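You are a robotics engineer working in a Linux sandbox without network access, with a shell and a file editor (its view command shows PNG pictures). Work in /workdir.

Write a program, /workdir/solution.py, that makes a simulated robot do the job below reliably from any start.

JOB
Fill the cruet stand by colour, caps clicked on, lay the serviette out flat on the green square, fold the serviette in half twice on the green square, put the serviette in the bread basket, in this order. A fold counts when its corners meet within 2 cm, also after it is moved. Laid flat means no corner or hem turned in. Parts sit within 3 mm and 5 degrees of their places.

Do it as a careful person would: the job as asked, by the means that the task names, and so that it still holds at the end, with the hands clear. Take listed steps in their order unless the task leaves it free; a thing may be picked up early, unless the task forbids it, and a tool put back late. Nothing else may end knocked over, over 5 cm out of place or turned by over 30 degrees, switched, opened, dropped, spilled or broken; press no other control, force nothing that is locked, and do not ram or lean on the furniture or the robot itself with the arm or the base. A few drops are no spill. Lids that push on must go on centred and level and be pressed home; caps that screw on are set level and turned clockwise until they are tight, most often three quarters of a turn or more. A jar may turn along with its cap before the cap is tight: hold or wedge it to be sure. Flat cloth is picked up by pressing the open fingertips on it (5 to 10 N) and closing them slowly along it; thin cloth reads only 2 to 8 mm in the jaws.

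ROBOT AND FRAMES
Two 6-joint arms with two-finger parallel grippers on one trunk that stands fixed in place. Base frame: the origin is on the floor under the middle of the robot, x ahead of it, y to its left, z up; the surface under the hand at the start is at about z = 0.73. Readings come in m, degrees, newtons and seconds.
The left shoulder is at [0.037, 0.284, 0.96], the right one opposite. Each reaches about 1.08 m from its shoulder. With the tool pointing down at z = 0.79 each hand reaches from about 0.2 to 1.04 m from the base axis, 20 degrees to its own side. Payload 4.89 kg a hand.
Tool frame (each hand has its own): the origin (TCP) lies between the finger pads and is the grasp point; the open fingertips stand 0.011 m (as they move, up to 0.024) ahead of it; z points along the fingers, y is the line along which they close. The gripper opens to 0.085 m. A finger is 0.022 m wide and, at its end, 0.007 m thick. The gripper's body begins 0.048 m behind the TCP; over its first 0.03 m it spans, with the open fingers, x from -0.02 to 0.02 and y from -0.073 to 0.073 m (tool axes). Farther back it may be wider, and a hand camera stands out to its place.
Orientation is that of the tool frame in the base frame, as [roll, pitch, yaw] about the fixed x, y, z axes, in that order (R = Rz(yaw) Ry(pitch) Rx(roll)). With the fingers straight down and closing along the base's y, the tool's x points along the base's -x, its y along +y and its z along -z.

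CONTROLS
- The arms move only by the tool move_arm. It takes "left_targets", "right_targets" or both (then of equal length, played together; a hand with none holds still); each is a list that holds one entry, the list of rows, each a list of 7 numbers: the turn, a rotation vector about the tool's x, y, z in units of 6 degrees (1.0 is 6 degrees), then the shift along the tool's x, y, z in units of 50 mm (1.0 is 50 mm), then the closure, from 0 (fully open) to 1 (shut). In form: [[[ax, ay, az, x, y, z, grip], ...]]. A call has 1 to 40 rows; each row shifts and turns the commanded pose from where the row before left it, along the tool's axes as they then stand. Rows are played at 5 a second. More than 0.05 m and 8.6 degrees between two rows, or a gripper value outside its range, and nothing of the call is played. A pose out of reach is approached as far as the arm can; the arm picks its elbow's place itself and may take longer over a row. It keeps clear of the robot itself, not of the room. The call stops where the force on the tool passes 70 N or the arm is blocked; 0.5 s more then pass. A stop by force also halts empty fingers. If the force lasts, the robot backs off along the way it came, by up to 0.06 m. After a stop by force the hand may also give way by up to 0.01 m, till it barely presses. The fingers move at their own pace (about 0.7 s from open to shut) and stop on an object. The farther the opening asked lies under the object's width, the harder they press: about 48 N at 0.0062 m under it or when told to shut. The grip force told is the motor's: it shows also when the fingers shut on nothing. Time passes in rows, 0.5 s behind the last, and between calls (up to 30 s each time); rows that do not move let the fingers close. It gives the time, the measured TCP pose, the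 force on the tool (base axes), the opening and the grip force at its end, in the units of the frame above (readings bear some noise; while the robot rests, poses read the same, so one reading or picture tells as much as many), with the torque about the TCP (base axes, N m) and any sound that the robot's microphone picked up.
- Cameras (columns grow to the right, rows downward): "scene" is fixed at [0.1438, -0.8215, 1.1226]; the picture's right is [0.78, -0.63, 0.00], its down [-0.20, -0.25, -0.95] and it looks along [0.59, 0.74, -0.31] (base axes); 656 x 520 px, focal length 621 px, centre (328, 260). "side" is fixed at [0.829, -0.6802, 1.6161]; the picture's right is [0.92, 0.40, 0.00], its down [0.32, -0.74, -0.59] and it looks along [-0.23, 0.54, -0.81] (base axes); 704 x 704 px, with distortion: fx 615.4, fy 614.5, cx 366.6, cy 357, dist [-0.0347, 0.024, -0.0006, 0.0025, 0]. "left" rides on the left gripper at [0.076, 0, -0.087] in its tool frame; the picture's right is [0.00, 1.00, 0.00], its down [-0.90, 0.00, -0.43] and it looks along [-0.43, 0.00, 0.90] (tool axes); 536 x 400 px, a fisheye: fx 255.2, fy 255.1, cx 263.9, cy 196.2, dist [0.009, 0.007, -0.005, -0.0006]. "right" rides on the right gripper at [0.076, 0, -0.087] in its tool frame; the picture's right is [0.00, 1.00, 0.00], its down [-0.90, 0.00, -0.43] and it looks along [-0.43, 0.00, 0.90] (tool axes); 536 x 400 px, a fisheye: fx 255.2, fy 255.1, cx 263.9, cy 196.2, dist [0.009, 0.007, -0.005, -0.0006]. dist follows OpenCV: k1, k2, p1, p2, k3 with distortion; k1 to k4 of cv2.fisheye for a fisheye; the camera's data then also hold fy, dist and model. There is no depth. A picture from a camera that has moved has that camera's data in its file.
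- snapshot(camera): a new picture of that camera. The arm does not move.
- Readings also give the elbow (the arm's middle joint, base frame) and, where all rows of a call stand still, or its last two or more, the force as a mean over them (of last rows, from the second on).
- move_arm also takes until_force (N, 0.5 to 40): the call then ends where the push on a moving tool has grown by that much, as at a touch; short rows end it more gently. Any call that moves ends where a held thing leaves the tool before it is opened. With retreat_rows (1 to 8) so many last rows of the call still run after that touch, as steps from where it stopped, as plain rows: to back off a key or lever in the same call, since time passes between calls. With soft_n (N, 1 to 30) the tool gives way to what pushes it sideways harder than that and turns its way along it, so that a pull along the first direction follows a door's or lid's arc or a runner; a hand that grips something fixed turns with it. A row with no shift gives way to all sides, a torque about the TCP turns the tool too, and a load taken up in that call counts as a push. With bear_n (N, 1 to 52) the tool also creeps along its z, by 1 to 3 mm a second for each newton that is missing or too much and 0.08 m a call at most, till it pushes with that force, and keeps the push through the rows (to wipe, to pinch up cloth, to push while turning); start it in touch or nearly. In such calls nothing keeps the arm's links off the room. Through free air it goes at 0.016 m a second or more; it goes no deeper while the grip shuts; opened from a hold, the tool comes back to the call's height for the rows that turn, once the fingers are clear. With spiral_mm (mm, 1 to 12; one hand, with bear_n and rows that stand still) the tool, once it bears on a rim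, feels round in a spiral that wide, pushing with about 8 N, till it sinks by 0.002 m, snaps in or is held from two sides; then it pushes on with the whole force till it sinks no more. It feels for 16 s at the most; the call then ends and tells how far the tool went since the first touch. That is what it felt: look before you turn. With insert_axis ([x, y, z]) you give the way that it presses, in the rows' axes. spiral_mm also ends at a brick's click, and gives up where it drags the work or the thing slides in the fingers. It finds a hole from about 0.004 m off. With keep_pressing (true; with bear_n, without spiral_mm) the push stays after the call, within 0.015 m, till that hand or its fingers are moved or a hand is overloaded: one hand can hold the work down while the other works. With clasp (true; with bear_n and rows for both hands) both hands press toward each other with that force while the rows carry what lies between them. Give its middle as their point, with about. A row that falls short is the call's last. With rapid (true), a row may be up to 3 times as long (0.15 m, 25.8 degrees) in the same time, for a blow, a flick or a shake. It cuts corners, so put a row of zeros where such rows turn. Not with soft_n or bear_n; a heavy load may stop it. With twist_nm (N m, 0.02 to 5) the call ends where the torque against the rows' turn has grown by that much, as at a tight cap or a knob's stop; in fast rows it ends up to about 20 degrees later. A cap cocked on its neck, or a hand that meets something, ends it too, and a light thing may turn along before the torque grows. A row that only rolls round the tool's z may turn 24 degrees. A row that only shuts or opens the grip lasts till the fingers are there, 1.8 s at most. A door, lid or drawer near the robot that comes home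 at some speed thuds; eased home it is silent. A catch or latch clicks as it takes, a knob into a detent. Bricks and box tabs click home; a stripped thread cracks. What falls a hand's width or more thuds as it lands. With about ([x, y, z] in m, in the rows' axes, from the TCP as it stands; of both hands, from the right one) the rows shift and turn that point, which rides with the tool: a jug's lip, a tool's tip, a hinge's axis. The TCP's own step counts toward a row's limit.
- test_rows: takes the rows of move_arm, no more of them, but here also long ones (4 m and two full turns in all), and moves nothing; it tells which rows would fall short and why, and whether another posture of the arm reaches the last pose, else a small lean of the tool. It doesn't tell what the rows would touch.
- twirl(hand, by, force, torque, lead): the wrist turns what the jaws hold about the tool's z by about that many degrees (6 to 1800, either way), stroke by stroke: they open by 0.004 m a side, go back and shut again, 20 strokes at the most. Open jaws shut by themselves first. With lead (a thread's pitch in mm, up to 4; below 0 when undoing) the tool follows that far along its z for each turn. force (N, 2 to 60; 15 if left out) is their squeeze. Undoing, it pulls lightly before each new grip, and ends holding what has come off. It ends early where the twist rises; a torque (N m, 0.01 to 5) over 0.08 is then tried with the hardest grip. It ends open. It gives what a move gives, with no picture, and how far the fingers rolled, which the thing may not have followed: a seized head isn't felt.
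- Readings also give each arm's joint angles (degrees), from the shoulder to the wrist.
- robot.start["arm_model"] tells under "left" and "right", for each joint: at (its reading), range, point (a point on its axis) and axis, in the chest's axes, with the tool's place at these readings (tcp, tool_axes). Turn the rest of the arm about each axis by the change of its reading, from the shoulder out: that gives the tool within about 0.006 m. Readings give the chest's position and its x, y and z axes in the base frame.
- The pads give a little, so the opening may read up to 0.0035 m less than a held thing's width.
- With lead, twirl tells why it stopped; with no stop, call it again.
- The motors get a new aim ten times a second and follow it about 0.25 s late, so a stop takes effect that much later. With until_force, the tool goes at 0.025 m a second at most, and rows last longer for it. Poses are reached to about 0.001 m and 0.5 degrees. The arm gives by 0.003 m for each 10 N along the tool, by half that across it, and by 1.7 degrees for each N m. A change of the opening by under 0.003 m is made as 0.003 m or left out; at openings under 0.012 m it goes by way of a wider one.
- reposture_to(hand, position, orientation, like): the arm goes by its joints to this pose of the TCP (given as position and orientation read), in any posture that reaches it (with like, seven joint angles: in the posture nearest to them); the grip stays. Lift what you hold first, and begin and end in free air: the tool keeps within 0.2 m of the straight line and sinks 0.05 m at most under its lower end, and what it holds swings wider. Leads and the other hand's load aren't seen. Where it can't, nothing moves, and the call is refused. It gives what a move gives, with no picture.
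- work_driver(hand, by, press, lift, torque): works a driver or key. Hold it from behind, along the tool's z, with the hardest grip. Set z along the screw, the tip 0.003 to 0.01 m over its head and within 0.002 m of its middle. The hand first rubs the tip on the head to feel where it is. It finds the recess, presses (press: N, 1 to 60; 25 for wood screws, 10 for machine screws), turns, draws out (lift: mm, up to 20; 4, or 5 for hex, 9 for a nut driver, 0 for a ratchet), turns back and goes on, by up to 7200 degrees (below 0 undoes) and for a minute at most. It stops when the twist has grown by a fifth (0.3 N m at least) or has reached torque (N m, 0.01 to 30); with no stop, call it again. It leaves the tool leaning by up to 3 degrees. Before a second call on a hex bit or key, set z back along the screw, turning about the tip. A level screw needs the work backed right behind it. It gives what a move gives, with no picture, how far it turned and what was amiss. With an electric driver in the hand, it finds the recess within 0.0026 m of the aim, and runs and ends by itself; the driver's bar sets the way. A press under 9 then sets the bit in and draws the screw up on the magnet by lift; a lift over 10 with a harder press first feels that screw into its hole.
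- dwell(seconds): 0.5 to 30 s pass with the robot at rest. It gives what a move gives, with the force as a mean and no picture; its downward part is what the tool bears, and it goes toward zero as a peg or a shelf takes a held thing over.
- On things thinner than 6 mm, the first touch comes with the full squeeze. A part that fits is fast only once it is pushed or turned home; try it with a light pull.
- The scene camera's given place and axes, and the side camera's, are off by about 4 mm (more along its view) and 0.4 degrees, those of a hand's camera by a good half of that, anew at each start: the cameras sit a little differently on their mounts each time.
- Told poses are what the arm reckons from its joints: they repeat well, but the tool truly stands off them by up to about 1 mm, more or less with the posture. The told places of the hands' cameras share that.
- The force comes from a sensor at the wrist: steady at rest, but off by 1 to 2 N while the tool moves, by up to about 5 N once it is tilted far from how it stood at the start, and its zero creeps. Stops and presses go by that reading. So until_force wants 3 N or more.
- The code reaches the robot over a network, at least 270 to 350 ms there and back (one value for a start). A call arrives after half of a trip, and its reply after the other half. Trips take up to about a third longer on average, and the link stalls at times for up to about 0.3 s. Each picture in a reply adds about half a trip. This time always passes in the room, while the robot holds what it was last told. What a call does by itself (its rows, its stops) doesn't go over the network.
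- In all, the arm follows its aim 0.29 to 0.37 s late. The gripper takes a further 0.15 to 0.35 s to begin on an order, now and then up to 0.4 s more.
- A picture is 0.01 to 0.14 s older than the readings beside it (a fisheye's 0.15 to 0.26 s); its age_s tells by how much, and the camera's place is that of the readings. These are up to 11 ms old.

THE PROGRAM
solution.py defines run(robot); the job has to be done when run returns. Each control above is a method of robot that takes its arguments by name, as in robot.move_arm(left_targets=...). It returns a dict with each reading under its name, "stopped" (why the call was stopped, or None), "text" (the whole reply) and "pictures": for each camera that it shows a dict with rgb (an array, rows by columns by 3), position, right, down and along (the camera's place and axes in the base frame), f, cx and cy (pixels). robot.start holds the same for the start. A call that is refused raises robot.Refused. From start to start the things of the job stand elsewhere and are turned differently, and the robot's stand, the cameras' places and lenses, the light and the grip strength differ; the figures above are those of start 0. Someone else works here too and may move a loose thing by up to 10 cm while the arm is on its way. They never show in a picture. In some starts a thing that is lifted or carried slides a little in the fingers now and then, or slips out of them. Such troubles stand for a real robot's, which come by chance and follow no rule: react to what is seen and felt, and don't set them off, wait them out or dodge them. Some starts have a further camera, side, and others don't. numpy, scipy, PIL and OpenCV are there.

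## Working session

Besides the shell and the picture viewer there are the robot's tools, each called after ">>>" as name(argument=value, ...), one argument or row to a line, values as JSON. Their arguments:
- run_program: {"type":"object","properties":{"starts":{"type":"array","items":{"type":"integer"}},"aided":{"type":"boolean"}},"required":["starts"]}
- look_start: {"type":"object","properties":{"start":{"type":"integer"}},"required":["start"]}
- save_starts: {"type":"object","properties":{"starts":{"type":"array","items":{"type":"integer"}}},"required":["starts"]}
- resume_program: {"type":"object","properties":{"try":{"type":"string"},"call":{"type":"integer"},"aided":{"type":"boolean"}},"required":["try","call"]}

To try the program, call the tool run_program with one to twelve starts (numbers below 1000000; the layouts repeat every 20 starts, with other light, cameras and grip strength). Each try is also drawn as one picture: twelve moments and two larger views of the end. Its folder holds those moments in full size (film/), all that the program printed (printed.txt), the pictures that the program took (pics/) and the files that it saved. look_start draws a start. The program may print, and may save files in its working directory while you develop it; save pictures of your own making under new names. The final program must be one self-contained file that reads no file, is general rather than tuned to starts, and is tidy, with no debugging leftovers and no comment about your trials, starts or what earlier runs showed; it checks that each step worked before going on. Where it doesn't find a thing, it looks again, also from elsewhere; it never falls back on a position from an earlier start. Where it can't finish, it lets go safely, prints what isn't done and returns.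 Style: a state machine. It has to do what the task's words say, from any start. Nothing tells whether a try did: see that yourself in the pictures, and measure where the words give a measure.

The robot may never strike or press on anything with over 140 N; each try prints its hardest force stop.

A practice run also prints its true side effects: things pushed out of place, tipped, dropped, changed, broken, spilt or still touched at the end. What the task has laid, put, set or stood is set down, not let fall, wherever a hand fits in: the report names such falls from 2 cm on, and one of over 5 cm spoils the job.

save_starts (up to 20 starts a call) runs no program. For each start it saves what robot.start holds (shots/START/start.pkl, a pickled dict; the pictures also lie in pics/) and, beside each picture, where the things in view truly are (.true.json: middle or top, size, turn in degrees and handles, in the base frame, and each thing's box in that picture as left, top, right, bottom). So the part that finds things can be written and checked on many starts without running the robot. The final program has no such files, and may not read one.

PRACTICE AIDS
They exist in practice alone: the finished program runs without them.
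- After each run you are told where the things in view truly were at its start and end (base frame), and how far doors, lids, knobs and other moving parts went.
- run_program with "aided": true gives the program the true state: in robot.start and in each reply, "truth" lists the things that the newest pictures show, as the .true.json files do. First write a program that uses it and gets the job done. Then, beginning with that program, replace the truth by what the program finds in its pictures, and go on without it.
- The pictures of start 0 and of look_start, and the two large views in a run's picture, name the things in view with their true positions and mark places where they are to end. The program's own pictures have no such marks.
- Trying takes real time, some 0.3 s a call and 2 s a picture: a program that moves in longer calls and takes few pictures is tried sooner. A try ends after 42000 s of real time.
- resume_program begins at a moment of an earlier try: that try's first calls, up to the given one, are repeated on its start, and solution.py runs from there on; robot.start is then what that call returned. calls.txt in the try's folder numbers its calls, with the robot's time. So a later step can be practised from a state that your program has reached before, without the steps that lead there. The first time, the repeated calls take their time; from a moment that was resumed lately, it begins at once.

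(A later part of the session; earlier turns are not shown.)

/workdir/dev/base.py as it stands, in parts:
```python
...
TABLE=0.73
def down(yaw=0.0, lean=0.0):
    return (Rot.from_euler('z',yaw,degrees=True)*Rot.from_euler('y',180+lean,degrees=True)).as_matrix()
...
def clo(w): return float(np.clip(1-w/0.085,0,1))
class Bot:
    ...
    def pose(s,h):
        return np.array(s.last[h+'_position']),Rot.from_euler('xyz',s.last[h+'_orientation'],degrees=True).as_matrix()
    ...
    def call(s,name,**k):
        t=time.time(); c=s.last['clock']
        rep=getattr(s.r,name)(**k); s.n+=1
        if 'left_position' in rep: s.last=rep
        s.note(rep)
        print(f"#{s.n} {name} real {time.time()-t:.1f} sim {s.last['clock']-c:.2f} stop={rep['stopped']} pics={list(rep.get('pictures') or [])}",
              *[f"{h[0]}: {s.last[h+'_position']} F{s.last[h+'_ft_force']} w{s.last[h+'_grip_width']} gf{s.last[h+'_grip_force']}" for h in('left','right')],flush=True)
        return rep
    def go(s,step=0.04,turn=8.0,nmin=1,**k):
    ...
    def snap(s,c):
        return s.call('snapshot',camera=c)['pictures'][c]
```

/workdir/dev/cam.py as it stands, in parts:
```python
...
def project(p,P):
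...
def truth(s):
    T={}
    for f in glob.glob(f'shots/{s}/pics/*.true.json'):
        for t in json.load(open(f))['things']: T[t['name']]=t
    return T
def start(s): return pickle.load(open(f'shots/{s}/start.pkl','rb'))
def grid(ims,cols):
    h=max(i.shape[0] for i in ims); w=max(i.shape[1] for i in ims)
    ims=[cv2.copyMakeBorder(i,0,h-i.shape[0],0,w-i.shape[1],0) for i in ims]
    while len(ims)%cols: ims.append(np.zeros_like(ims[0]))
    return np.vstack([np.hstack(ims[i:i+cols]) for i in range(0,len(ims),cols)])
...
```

View /workdir/runs/002_start0/film.png

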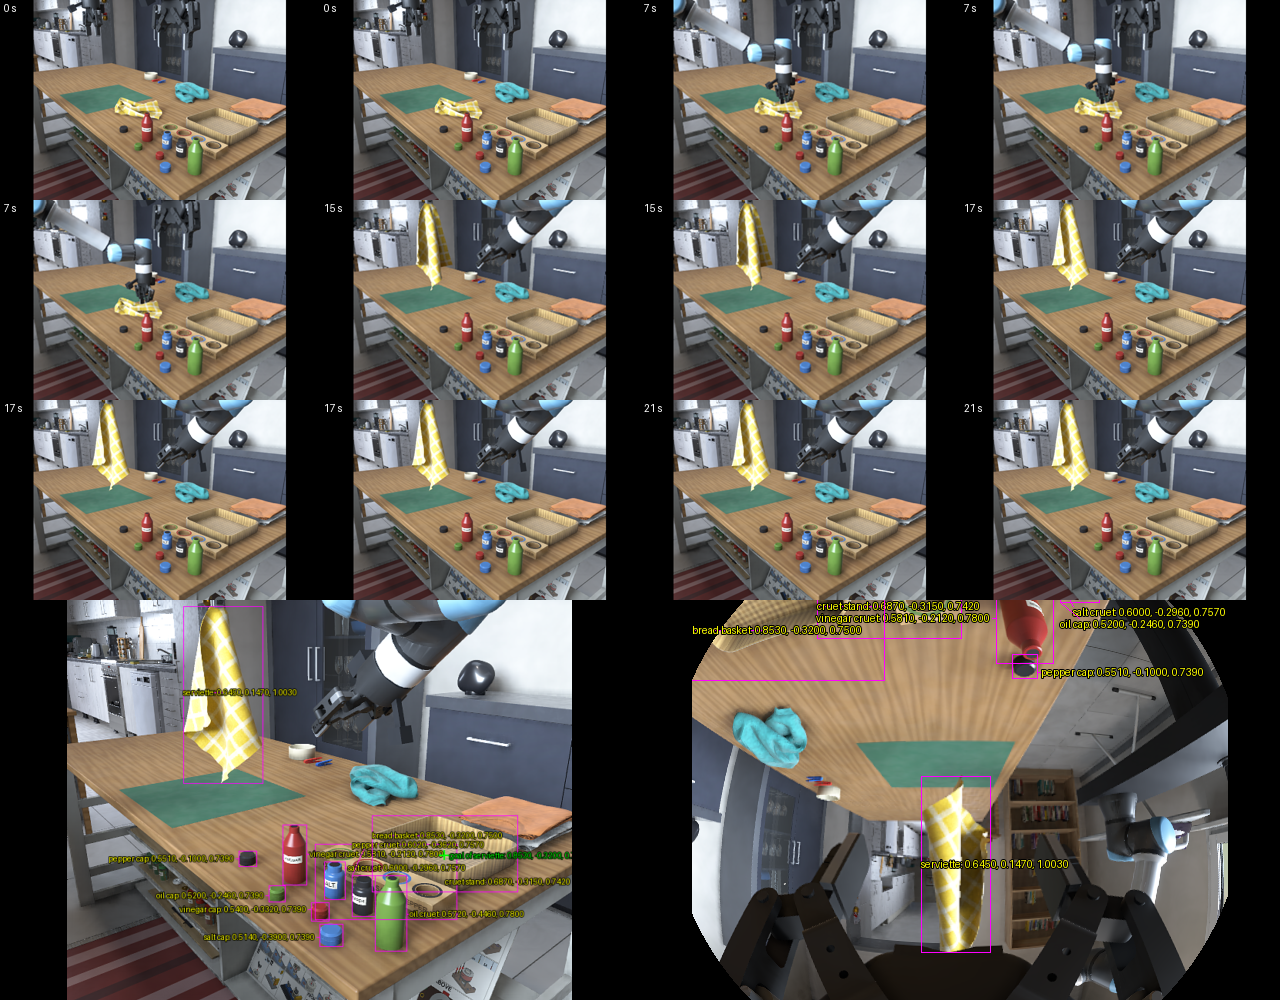

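```bash
cd /workdir; cat > dev/show.py <<'E'
import sys; sys.path.insert(0,'/workdir/dev')
from cam import *
import os
cols=int(sys.argv[1]); sc=float(sys.argv[2]); ims=[]
for f in sys.argv[3:]:
    im=cv2.imread(f); im=cv2.resize(im,None,fx=sc,fy=sc,interpolation=cv2.INTER_AREA if sc<1 else cv2.INTER_CUBIC)
    cv2.putText(im,'/'.join(f.split('/')[1:]).replace('pics/','').replace('start','s')[:-4],(5,18),0,0.55,(0,255,255),2); ims.append(im)
cv2.imwrite('/tmp/a.png',grid(ims,cols))
E
python3 dev/show.py 3 1 runs/002_start0/pics/0{02,08,11,12,13,14}*.png
```

```text
(no output)
```

View /tmp/a.png

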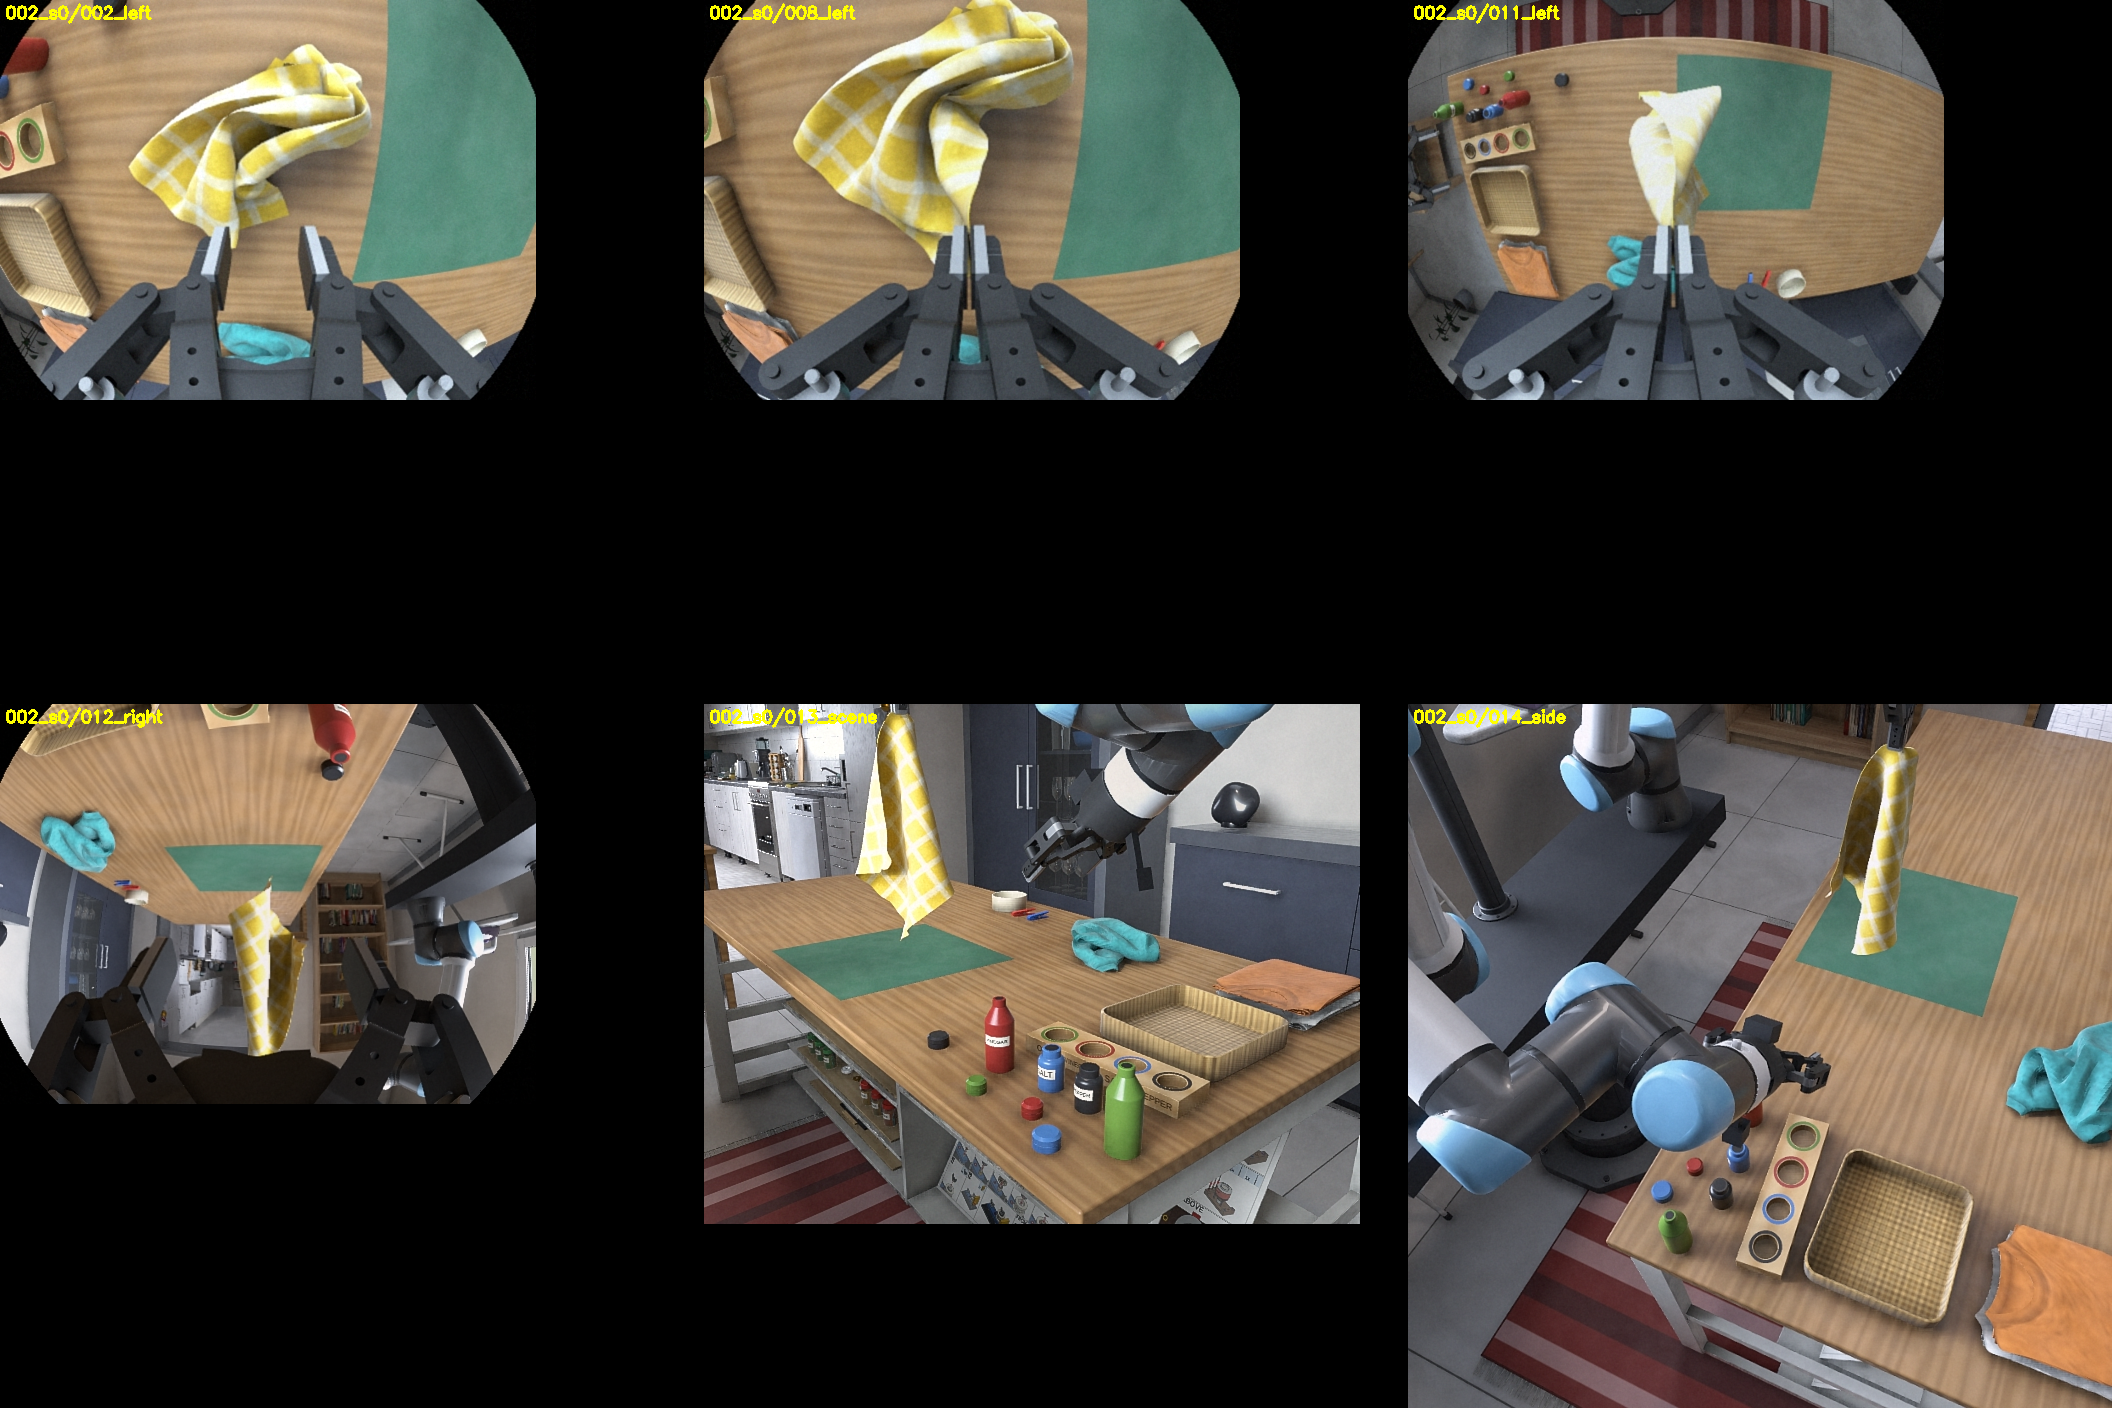

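```bash
cd /workdir; cat > /tmp/s.py <<'E'
import sys; sys.path.insert(0,'dev')
from cam import *
ims=[]
for s in [4,8,10,3]:
    d=start(s); t=truth(s)['cruet stand']; p=d['pictures']['right']
    a=np.radians(t['yaw']); u=np.array([np.cos(a),np.sin(a),0]); v=np.array([-np.sin(a),np.cos(a),0])
    V,U=np.meshgrid(np.arange(-50,50,0.25)/1000,np.arange(-150,150,0.25)/1000,indexing='ij')
    P=np.array([*t['centre'][:2],0.754])+U[...,None]*u-V[...,None]*v
    uv=project(p,P).astype(np.float32)
    im=cv2.remap(p['rgb'],uv[...,0],uv[...,1],cv2.INTER_CUBIC)[:,:,::-1].copy()
    for k in range(-150,150,10): cv2.line(im,(600+4*k,0),(600+4*k,12 if k%50 else 25),(0,0,0),1)
    ims.append(im[30:-30] if ims else im)
cv2.imwrite('/tmp/a.png',np.vstack(ims))
ims=[]
for s in [0,1,18,12]:
    d=start(s); T=truth(s); p=d['pictures']['scene']
    for n in ['oil cruet','vinegar cruet','salt cruet','pepper cruet','salt cap','oil cap']:
        c=np.array(T[n]['centre']); c[2]=0.73; r=c-p['position']; r[2]=0; r/=np.linalg.norm(r); u=np.array([r[1],-r[0],0])
        Z,U=np.meshgrid(np.arange(110,-15,-0.25)/1000,np.arange(-30,30,0.25)/1000,indexing='ij')
        uv=project(p,c+U[...,None]*u+Z[...,None]*np.array([0,0,1])).astype(np.float32)
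        im=cv2.remap(p['rgb'],uv[...,0],uv[...,1],cv2.INTER_CUBIC)[:,:,::-1].copy()
        for k in range(0,111,10): cv2.line(im,(0,440-4*k),(12 if k%50 else 25,440-4*k),(0,0,0),1)
        ims.append(im)
cv2.imwrite('/tmp/b.png',grid(ims[:6]+ims[12:18],6))
E
python3 /tmp/s.py
```

```text
(no output)
```

View /tmp/a.png

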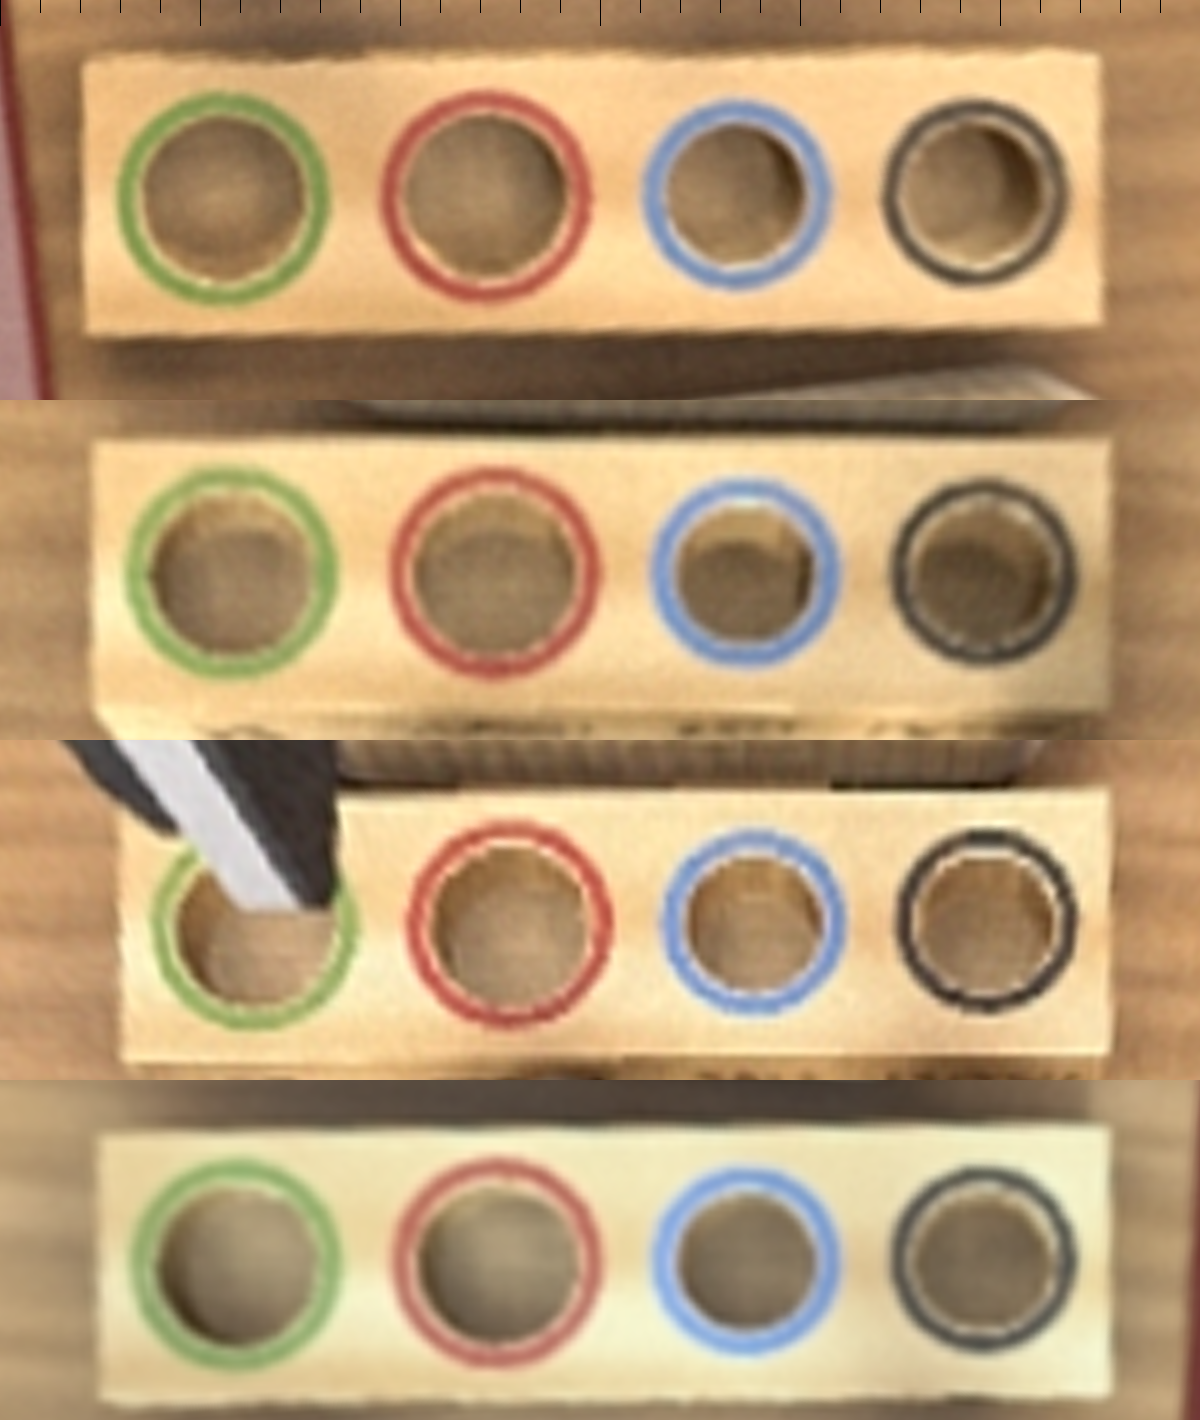

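View /tmp/b.png

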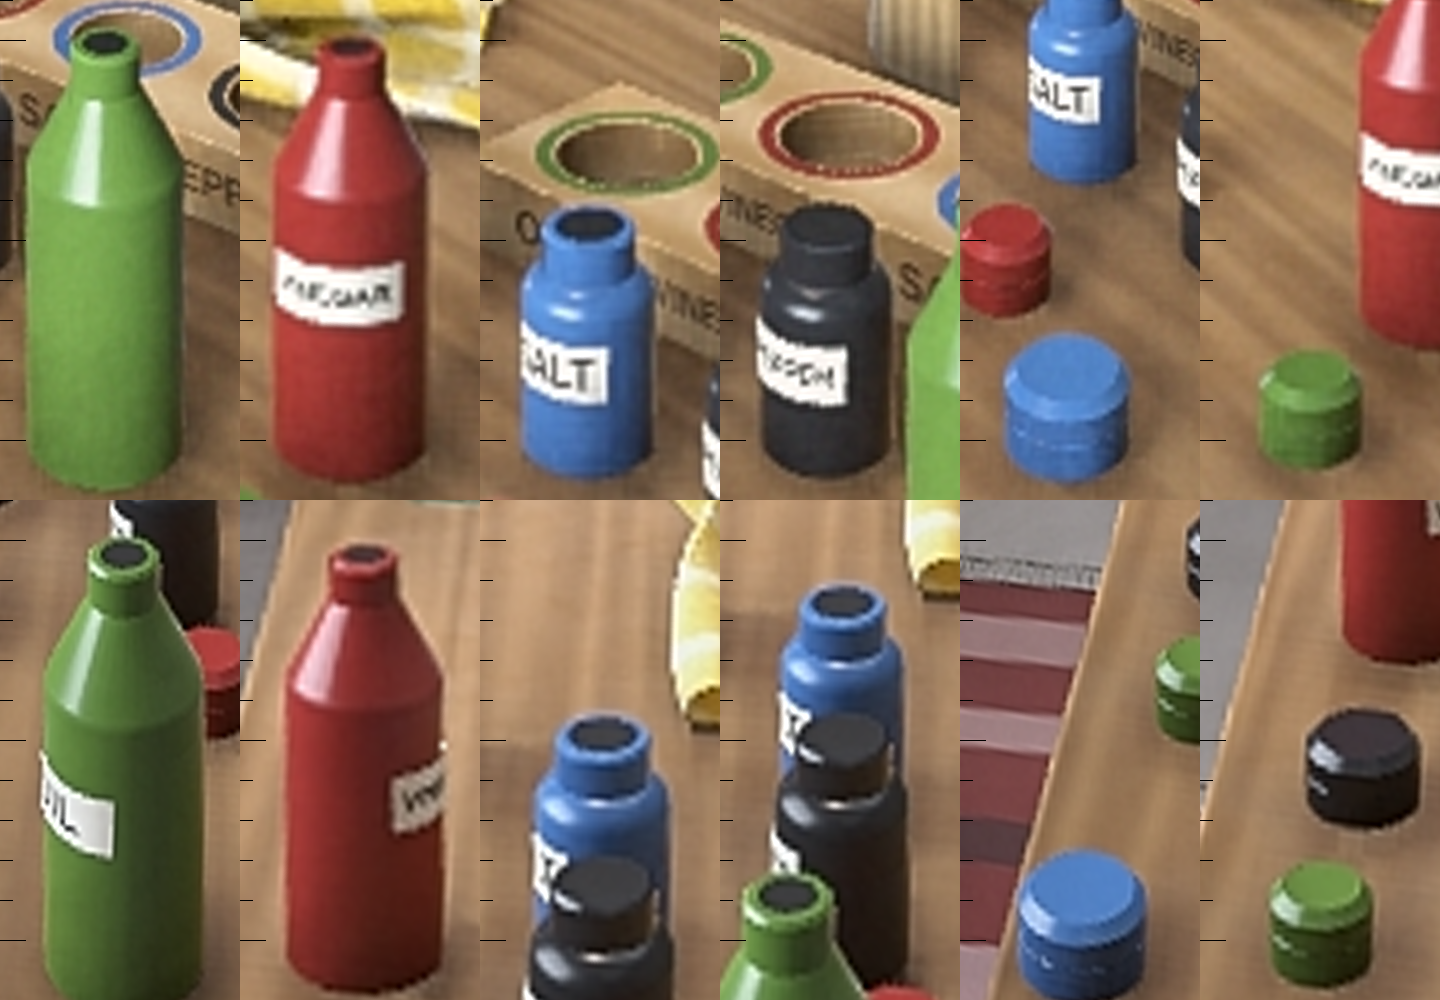

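```bash
cd /workdir; python3 - <<'E'
import re
s=open('dev/base.py').read()
s=s.replace('''for h in('left','right')],flush=True)''','''for h in('left','right') if h+'_targets' in k],*[l for l in rep['text'].split('\\n') if not l.startswith(('clock','left','right','chest','stopped'))],flush=True)''')
s+='''
def leaned(yaw,vec):
    """tool down with that yaw, then leaned so that its z gains the horizontal direction vec (length = degrees)"""
    return Rot.from_rotvec([vec[1],-vec[0],0],degrees=True).as_matrix()@down(yaw)
'''
open('dev/base.py','w').write(s)
E
cat > dev/e2.py <<'E'
HOLE={'oil':-0.093,'vinegar':-0.027,'salt':0.036,'pepper':0.096}
def cruets(b,names):
    T=dict(b.truth); st=T['cruet stand']; a=np.radians(st['yaw']); u=np.array([np.cos(a),np.sin(a)]); sc=np.array(st['centre'][:2])
    yaw=(st['yaw']+180)%360-180
    b.go(right=([sc[0]-0.03,sc[1]+0.05,0.98],leaned(0,[-15,0]))); b.snap('right')
    b.go(right=([sc[0]-0.05,sc[1],0.90],down(yaw))); b.snap('right')
    b.go(right=[([sc[0]-0.05,sc[1],0.90],down(0)),(None,down(-yaw))]); b.snap('right')
    b.go(right=(None,down(0)))
    for n in names:
        tall=n in('oil','vinegar'); c=T[n+' cruet']['centre']; w=0.04 if tall else 0.034; z=0.796 if tall else 0.780
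        h=sc+u*HOLE[n]
        b.go(right=([c[0],c[1],0.875],down(yaw),clo(w+0.016))); b.snap('right')
        b.go(right=([c[0],c[1],z],),step=0.025)
        b.go(right=(None,None,1.0))
        b.go(right=[([c[0],c[1],z+0.11],),([*h,z+0.11],),([*h,z+0.05],)]); b.snap('right')
        b.go(right=([*h,z+0.028],),step=0.02)
        r=b.go(right=([*h,z-0.004],),step=0.004,until_force=5)
        if b.pose('right')[0][2]>z+0.015:
            r=b.go(right=(None,),nmin=3,bear_n=10,spiral_mm=4); print(r['text'])
        b.go(right=(None,None,clo(w+0.014)))
        b.go(right=([*h,0.89],)); b.snap('right'); print(b.truth[n+' cruet'],b.truth['cruet stand'],h)
    for n in names:
        tall=n in('oil','vinegar'); c=b.truth[n+' cap']['centre']; w=0.026 if tall else 0.032; z=0.7585
        t=b.truth[n+' cruet']; h=t['centre'][:2]; top=t['foot_top_z'][1]
        b.go(right=[([c[0],c[1],0.89],down(yaw),clo(w+0.016)),([c[0],c[1],0.82],)]); b.snap('right')
        b.go(right=([c[0],c[1],z],),step=0.025)
        b.go(right=(None,None,1.0))
        zz=top+z-0.73
        b.go(right=[([c[0],c[1],0.90],),([*h,0.90],),([*h,zz+0.02],)]); b.snap('right')
        b.go(right=([*h,zz+0.004],),step=0.02)
        r=b.go(right=([*h,zz-0.016],),step=0.002,until_force=6)
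        r=b.go(right=(None,),nmin=8,bear_n=30); print(r['text']); print(r.keys())
        b.snap('right'); print(b.truth[n+' cap'],b.truth[n+' cruet'])
        b.go(right=(None,None,clo(w+0.014)))
        b.go(right=([*h,top+0.045],)); b.go(right=(None,None,1.0))
        b.go(right=([*h,top+0.028],),step=0.003,until_force=6)
        r=b.go(right=(None,),nmin=8,bear_n=50); print(r['text'])
        b.go(right=([*h,0.90],None,clo(0.05))); b.snap('right'); print(b.truth[n+' cap'],b.truth[n+' cruet'])
    b.snap('scene')

def at_tip(pt,R,h=0.0):
    """TCP so that the shut fingertips' lowest edge is h over the point"""
    return np.array([pt[0],pt[1],TABLE+h+0.011*abs(R[2,0])])-0.024*R[:,2]
def pinch2(b,L,Rr,RL,RR,w=0.028,z0=0.06):
    b.go(left=[(at_tip(L,RL,z0+0.04),RL,clo(w)),(at_tip(L,RL,z0),),(at_tip(L,RL,0.006),)],right=[(at_tip(Rr,RR,z0+0.04),RR,clo(w)),(at_tip(Rr,RR,z0),),(at_tip(Rr,RR,0.006),)])
    b.go(left=[(None,)]*4+[(None,None,clo(w*(1-k/5))) for k in range(1,6)],right=[(None,)]*4+[(None,None,clo(w*(1-k/5))) for k in range(1,6)],bear_n=7)
def cloth(b,variant):
    S=b.truth['serviette']; G=np.array(b.truth['green square']['top'][:2]); C=np.array(S['own_corners'])[:,:2]; cen=np.array(S['centre'][:2])
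    un=lambda v:v/np.linalg.norm(v)
    L=C[3]+0.015*un(cen-C[3]); Rr=C[2]+0.008*un(cen-C[2]); e=un(L-Rr); a=np.degrees(np.arctan2(e[1],e[0]))-90
    pinch2(b,L,Rr,leaned(a-90,-15*e),leaned(a+90,15*e))
    d=np.linalg.norm(L-Rr)
    for rnd in range(2):
        pl,_=b.pose('left'); pr,_=b.pose('right')
        RL=leaned(-90,[0,-20]); RR=leaned(90,[0,20])
        x0=G[0]+0.1; y0=G[1]-0.02
        RL=leaned(-90,[20,-15]); RR=leaned(90,[20,20])
        b.go(left=[(pl+[0,0,0.10],),([x0,y0+d/2,1.12],RL)],right=[(pr+[0,0,0.10],),([x0,y0-d/2,1.12],RR)])
        b.snap('left'); b.snap('scene')
        r=b.go(left=([x0,y0+0.17,1.12],),right=([x0,y0-0.17,1.12],),step=0.005,until_force=3)
        b.snap('scene'); print(b.truth['serviette'])
        pl,_=b.pose('left'); pr,_=b.pose('right'); d=pl[1]-pr[1]-0.004
        path=[(x0+0.06,1.06),(x0+0.03,1.0),(x0-0.10,0.86),(G[0]-0.10,0.78),(G[0]-0.14,0.762)]
        b.go(left=[([x,y0+d/2,z],) for x,z in path],right=[([x,y0-d/2,z],) for x,z in path],step=0.03)
        b.snap('scene')
        b.go(left=(None,None,clo(0.03)),right=(None,None,clo(0.03)))
        pl,_=b.pose('left'); pr,_=b.pose('right')
        b.go(left=[(pl+[0,0,0.05],),([G[0],G[1],1.0],leaned(0,[-15,0]))],right=[(pr+[0,0,0.05],),([G[0]-0.1,G[1]-0.35,0.95],)])
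        b.snap('left'); print(b.truth['serviette'])
        if rnd==1 or not variant: break
        C=np.array(b.truth['serviette']['own_corners'])[:,:2]; cen=C.mean(0); F=C[np.argsort(-C[:,0])[:2]]; F=F[np.argsort(-F[:,1])]
        L=F[0]+0.027*un(cen-F[0]); Rr=F[1]+0.027*un(cen-F[1]); d=np.linalg.norm(L-Rr)-0.03
        pinch2(b,L,Rr,leaned(-90,[0,0]),leaned(90,[0,25]))
def run(robot):
    b=Bot(robot); k=robot.start['left_position']
    if abs(k[0]-0.5907)<1e-3: cruets(b,['salt','vinegar'])
    elif abs(k[0]-0.5516)<1e-3: cruets(b,['pepper','oil'])
    else: cloth(b,abs(k[0]-0.5601)<1e-3)
E
cat dev/base.py dev/e2.py > solution.py
```

```text
(no output)
```

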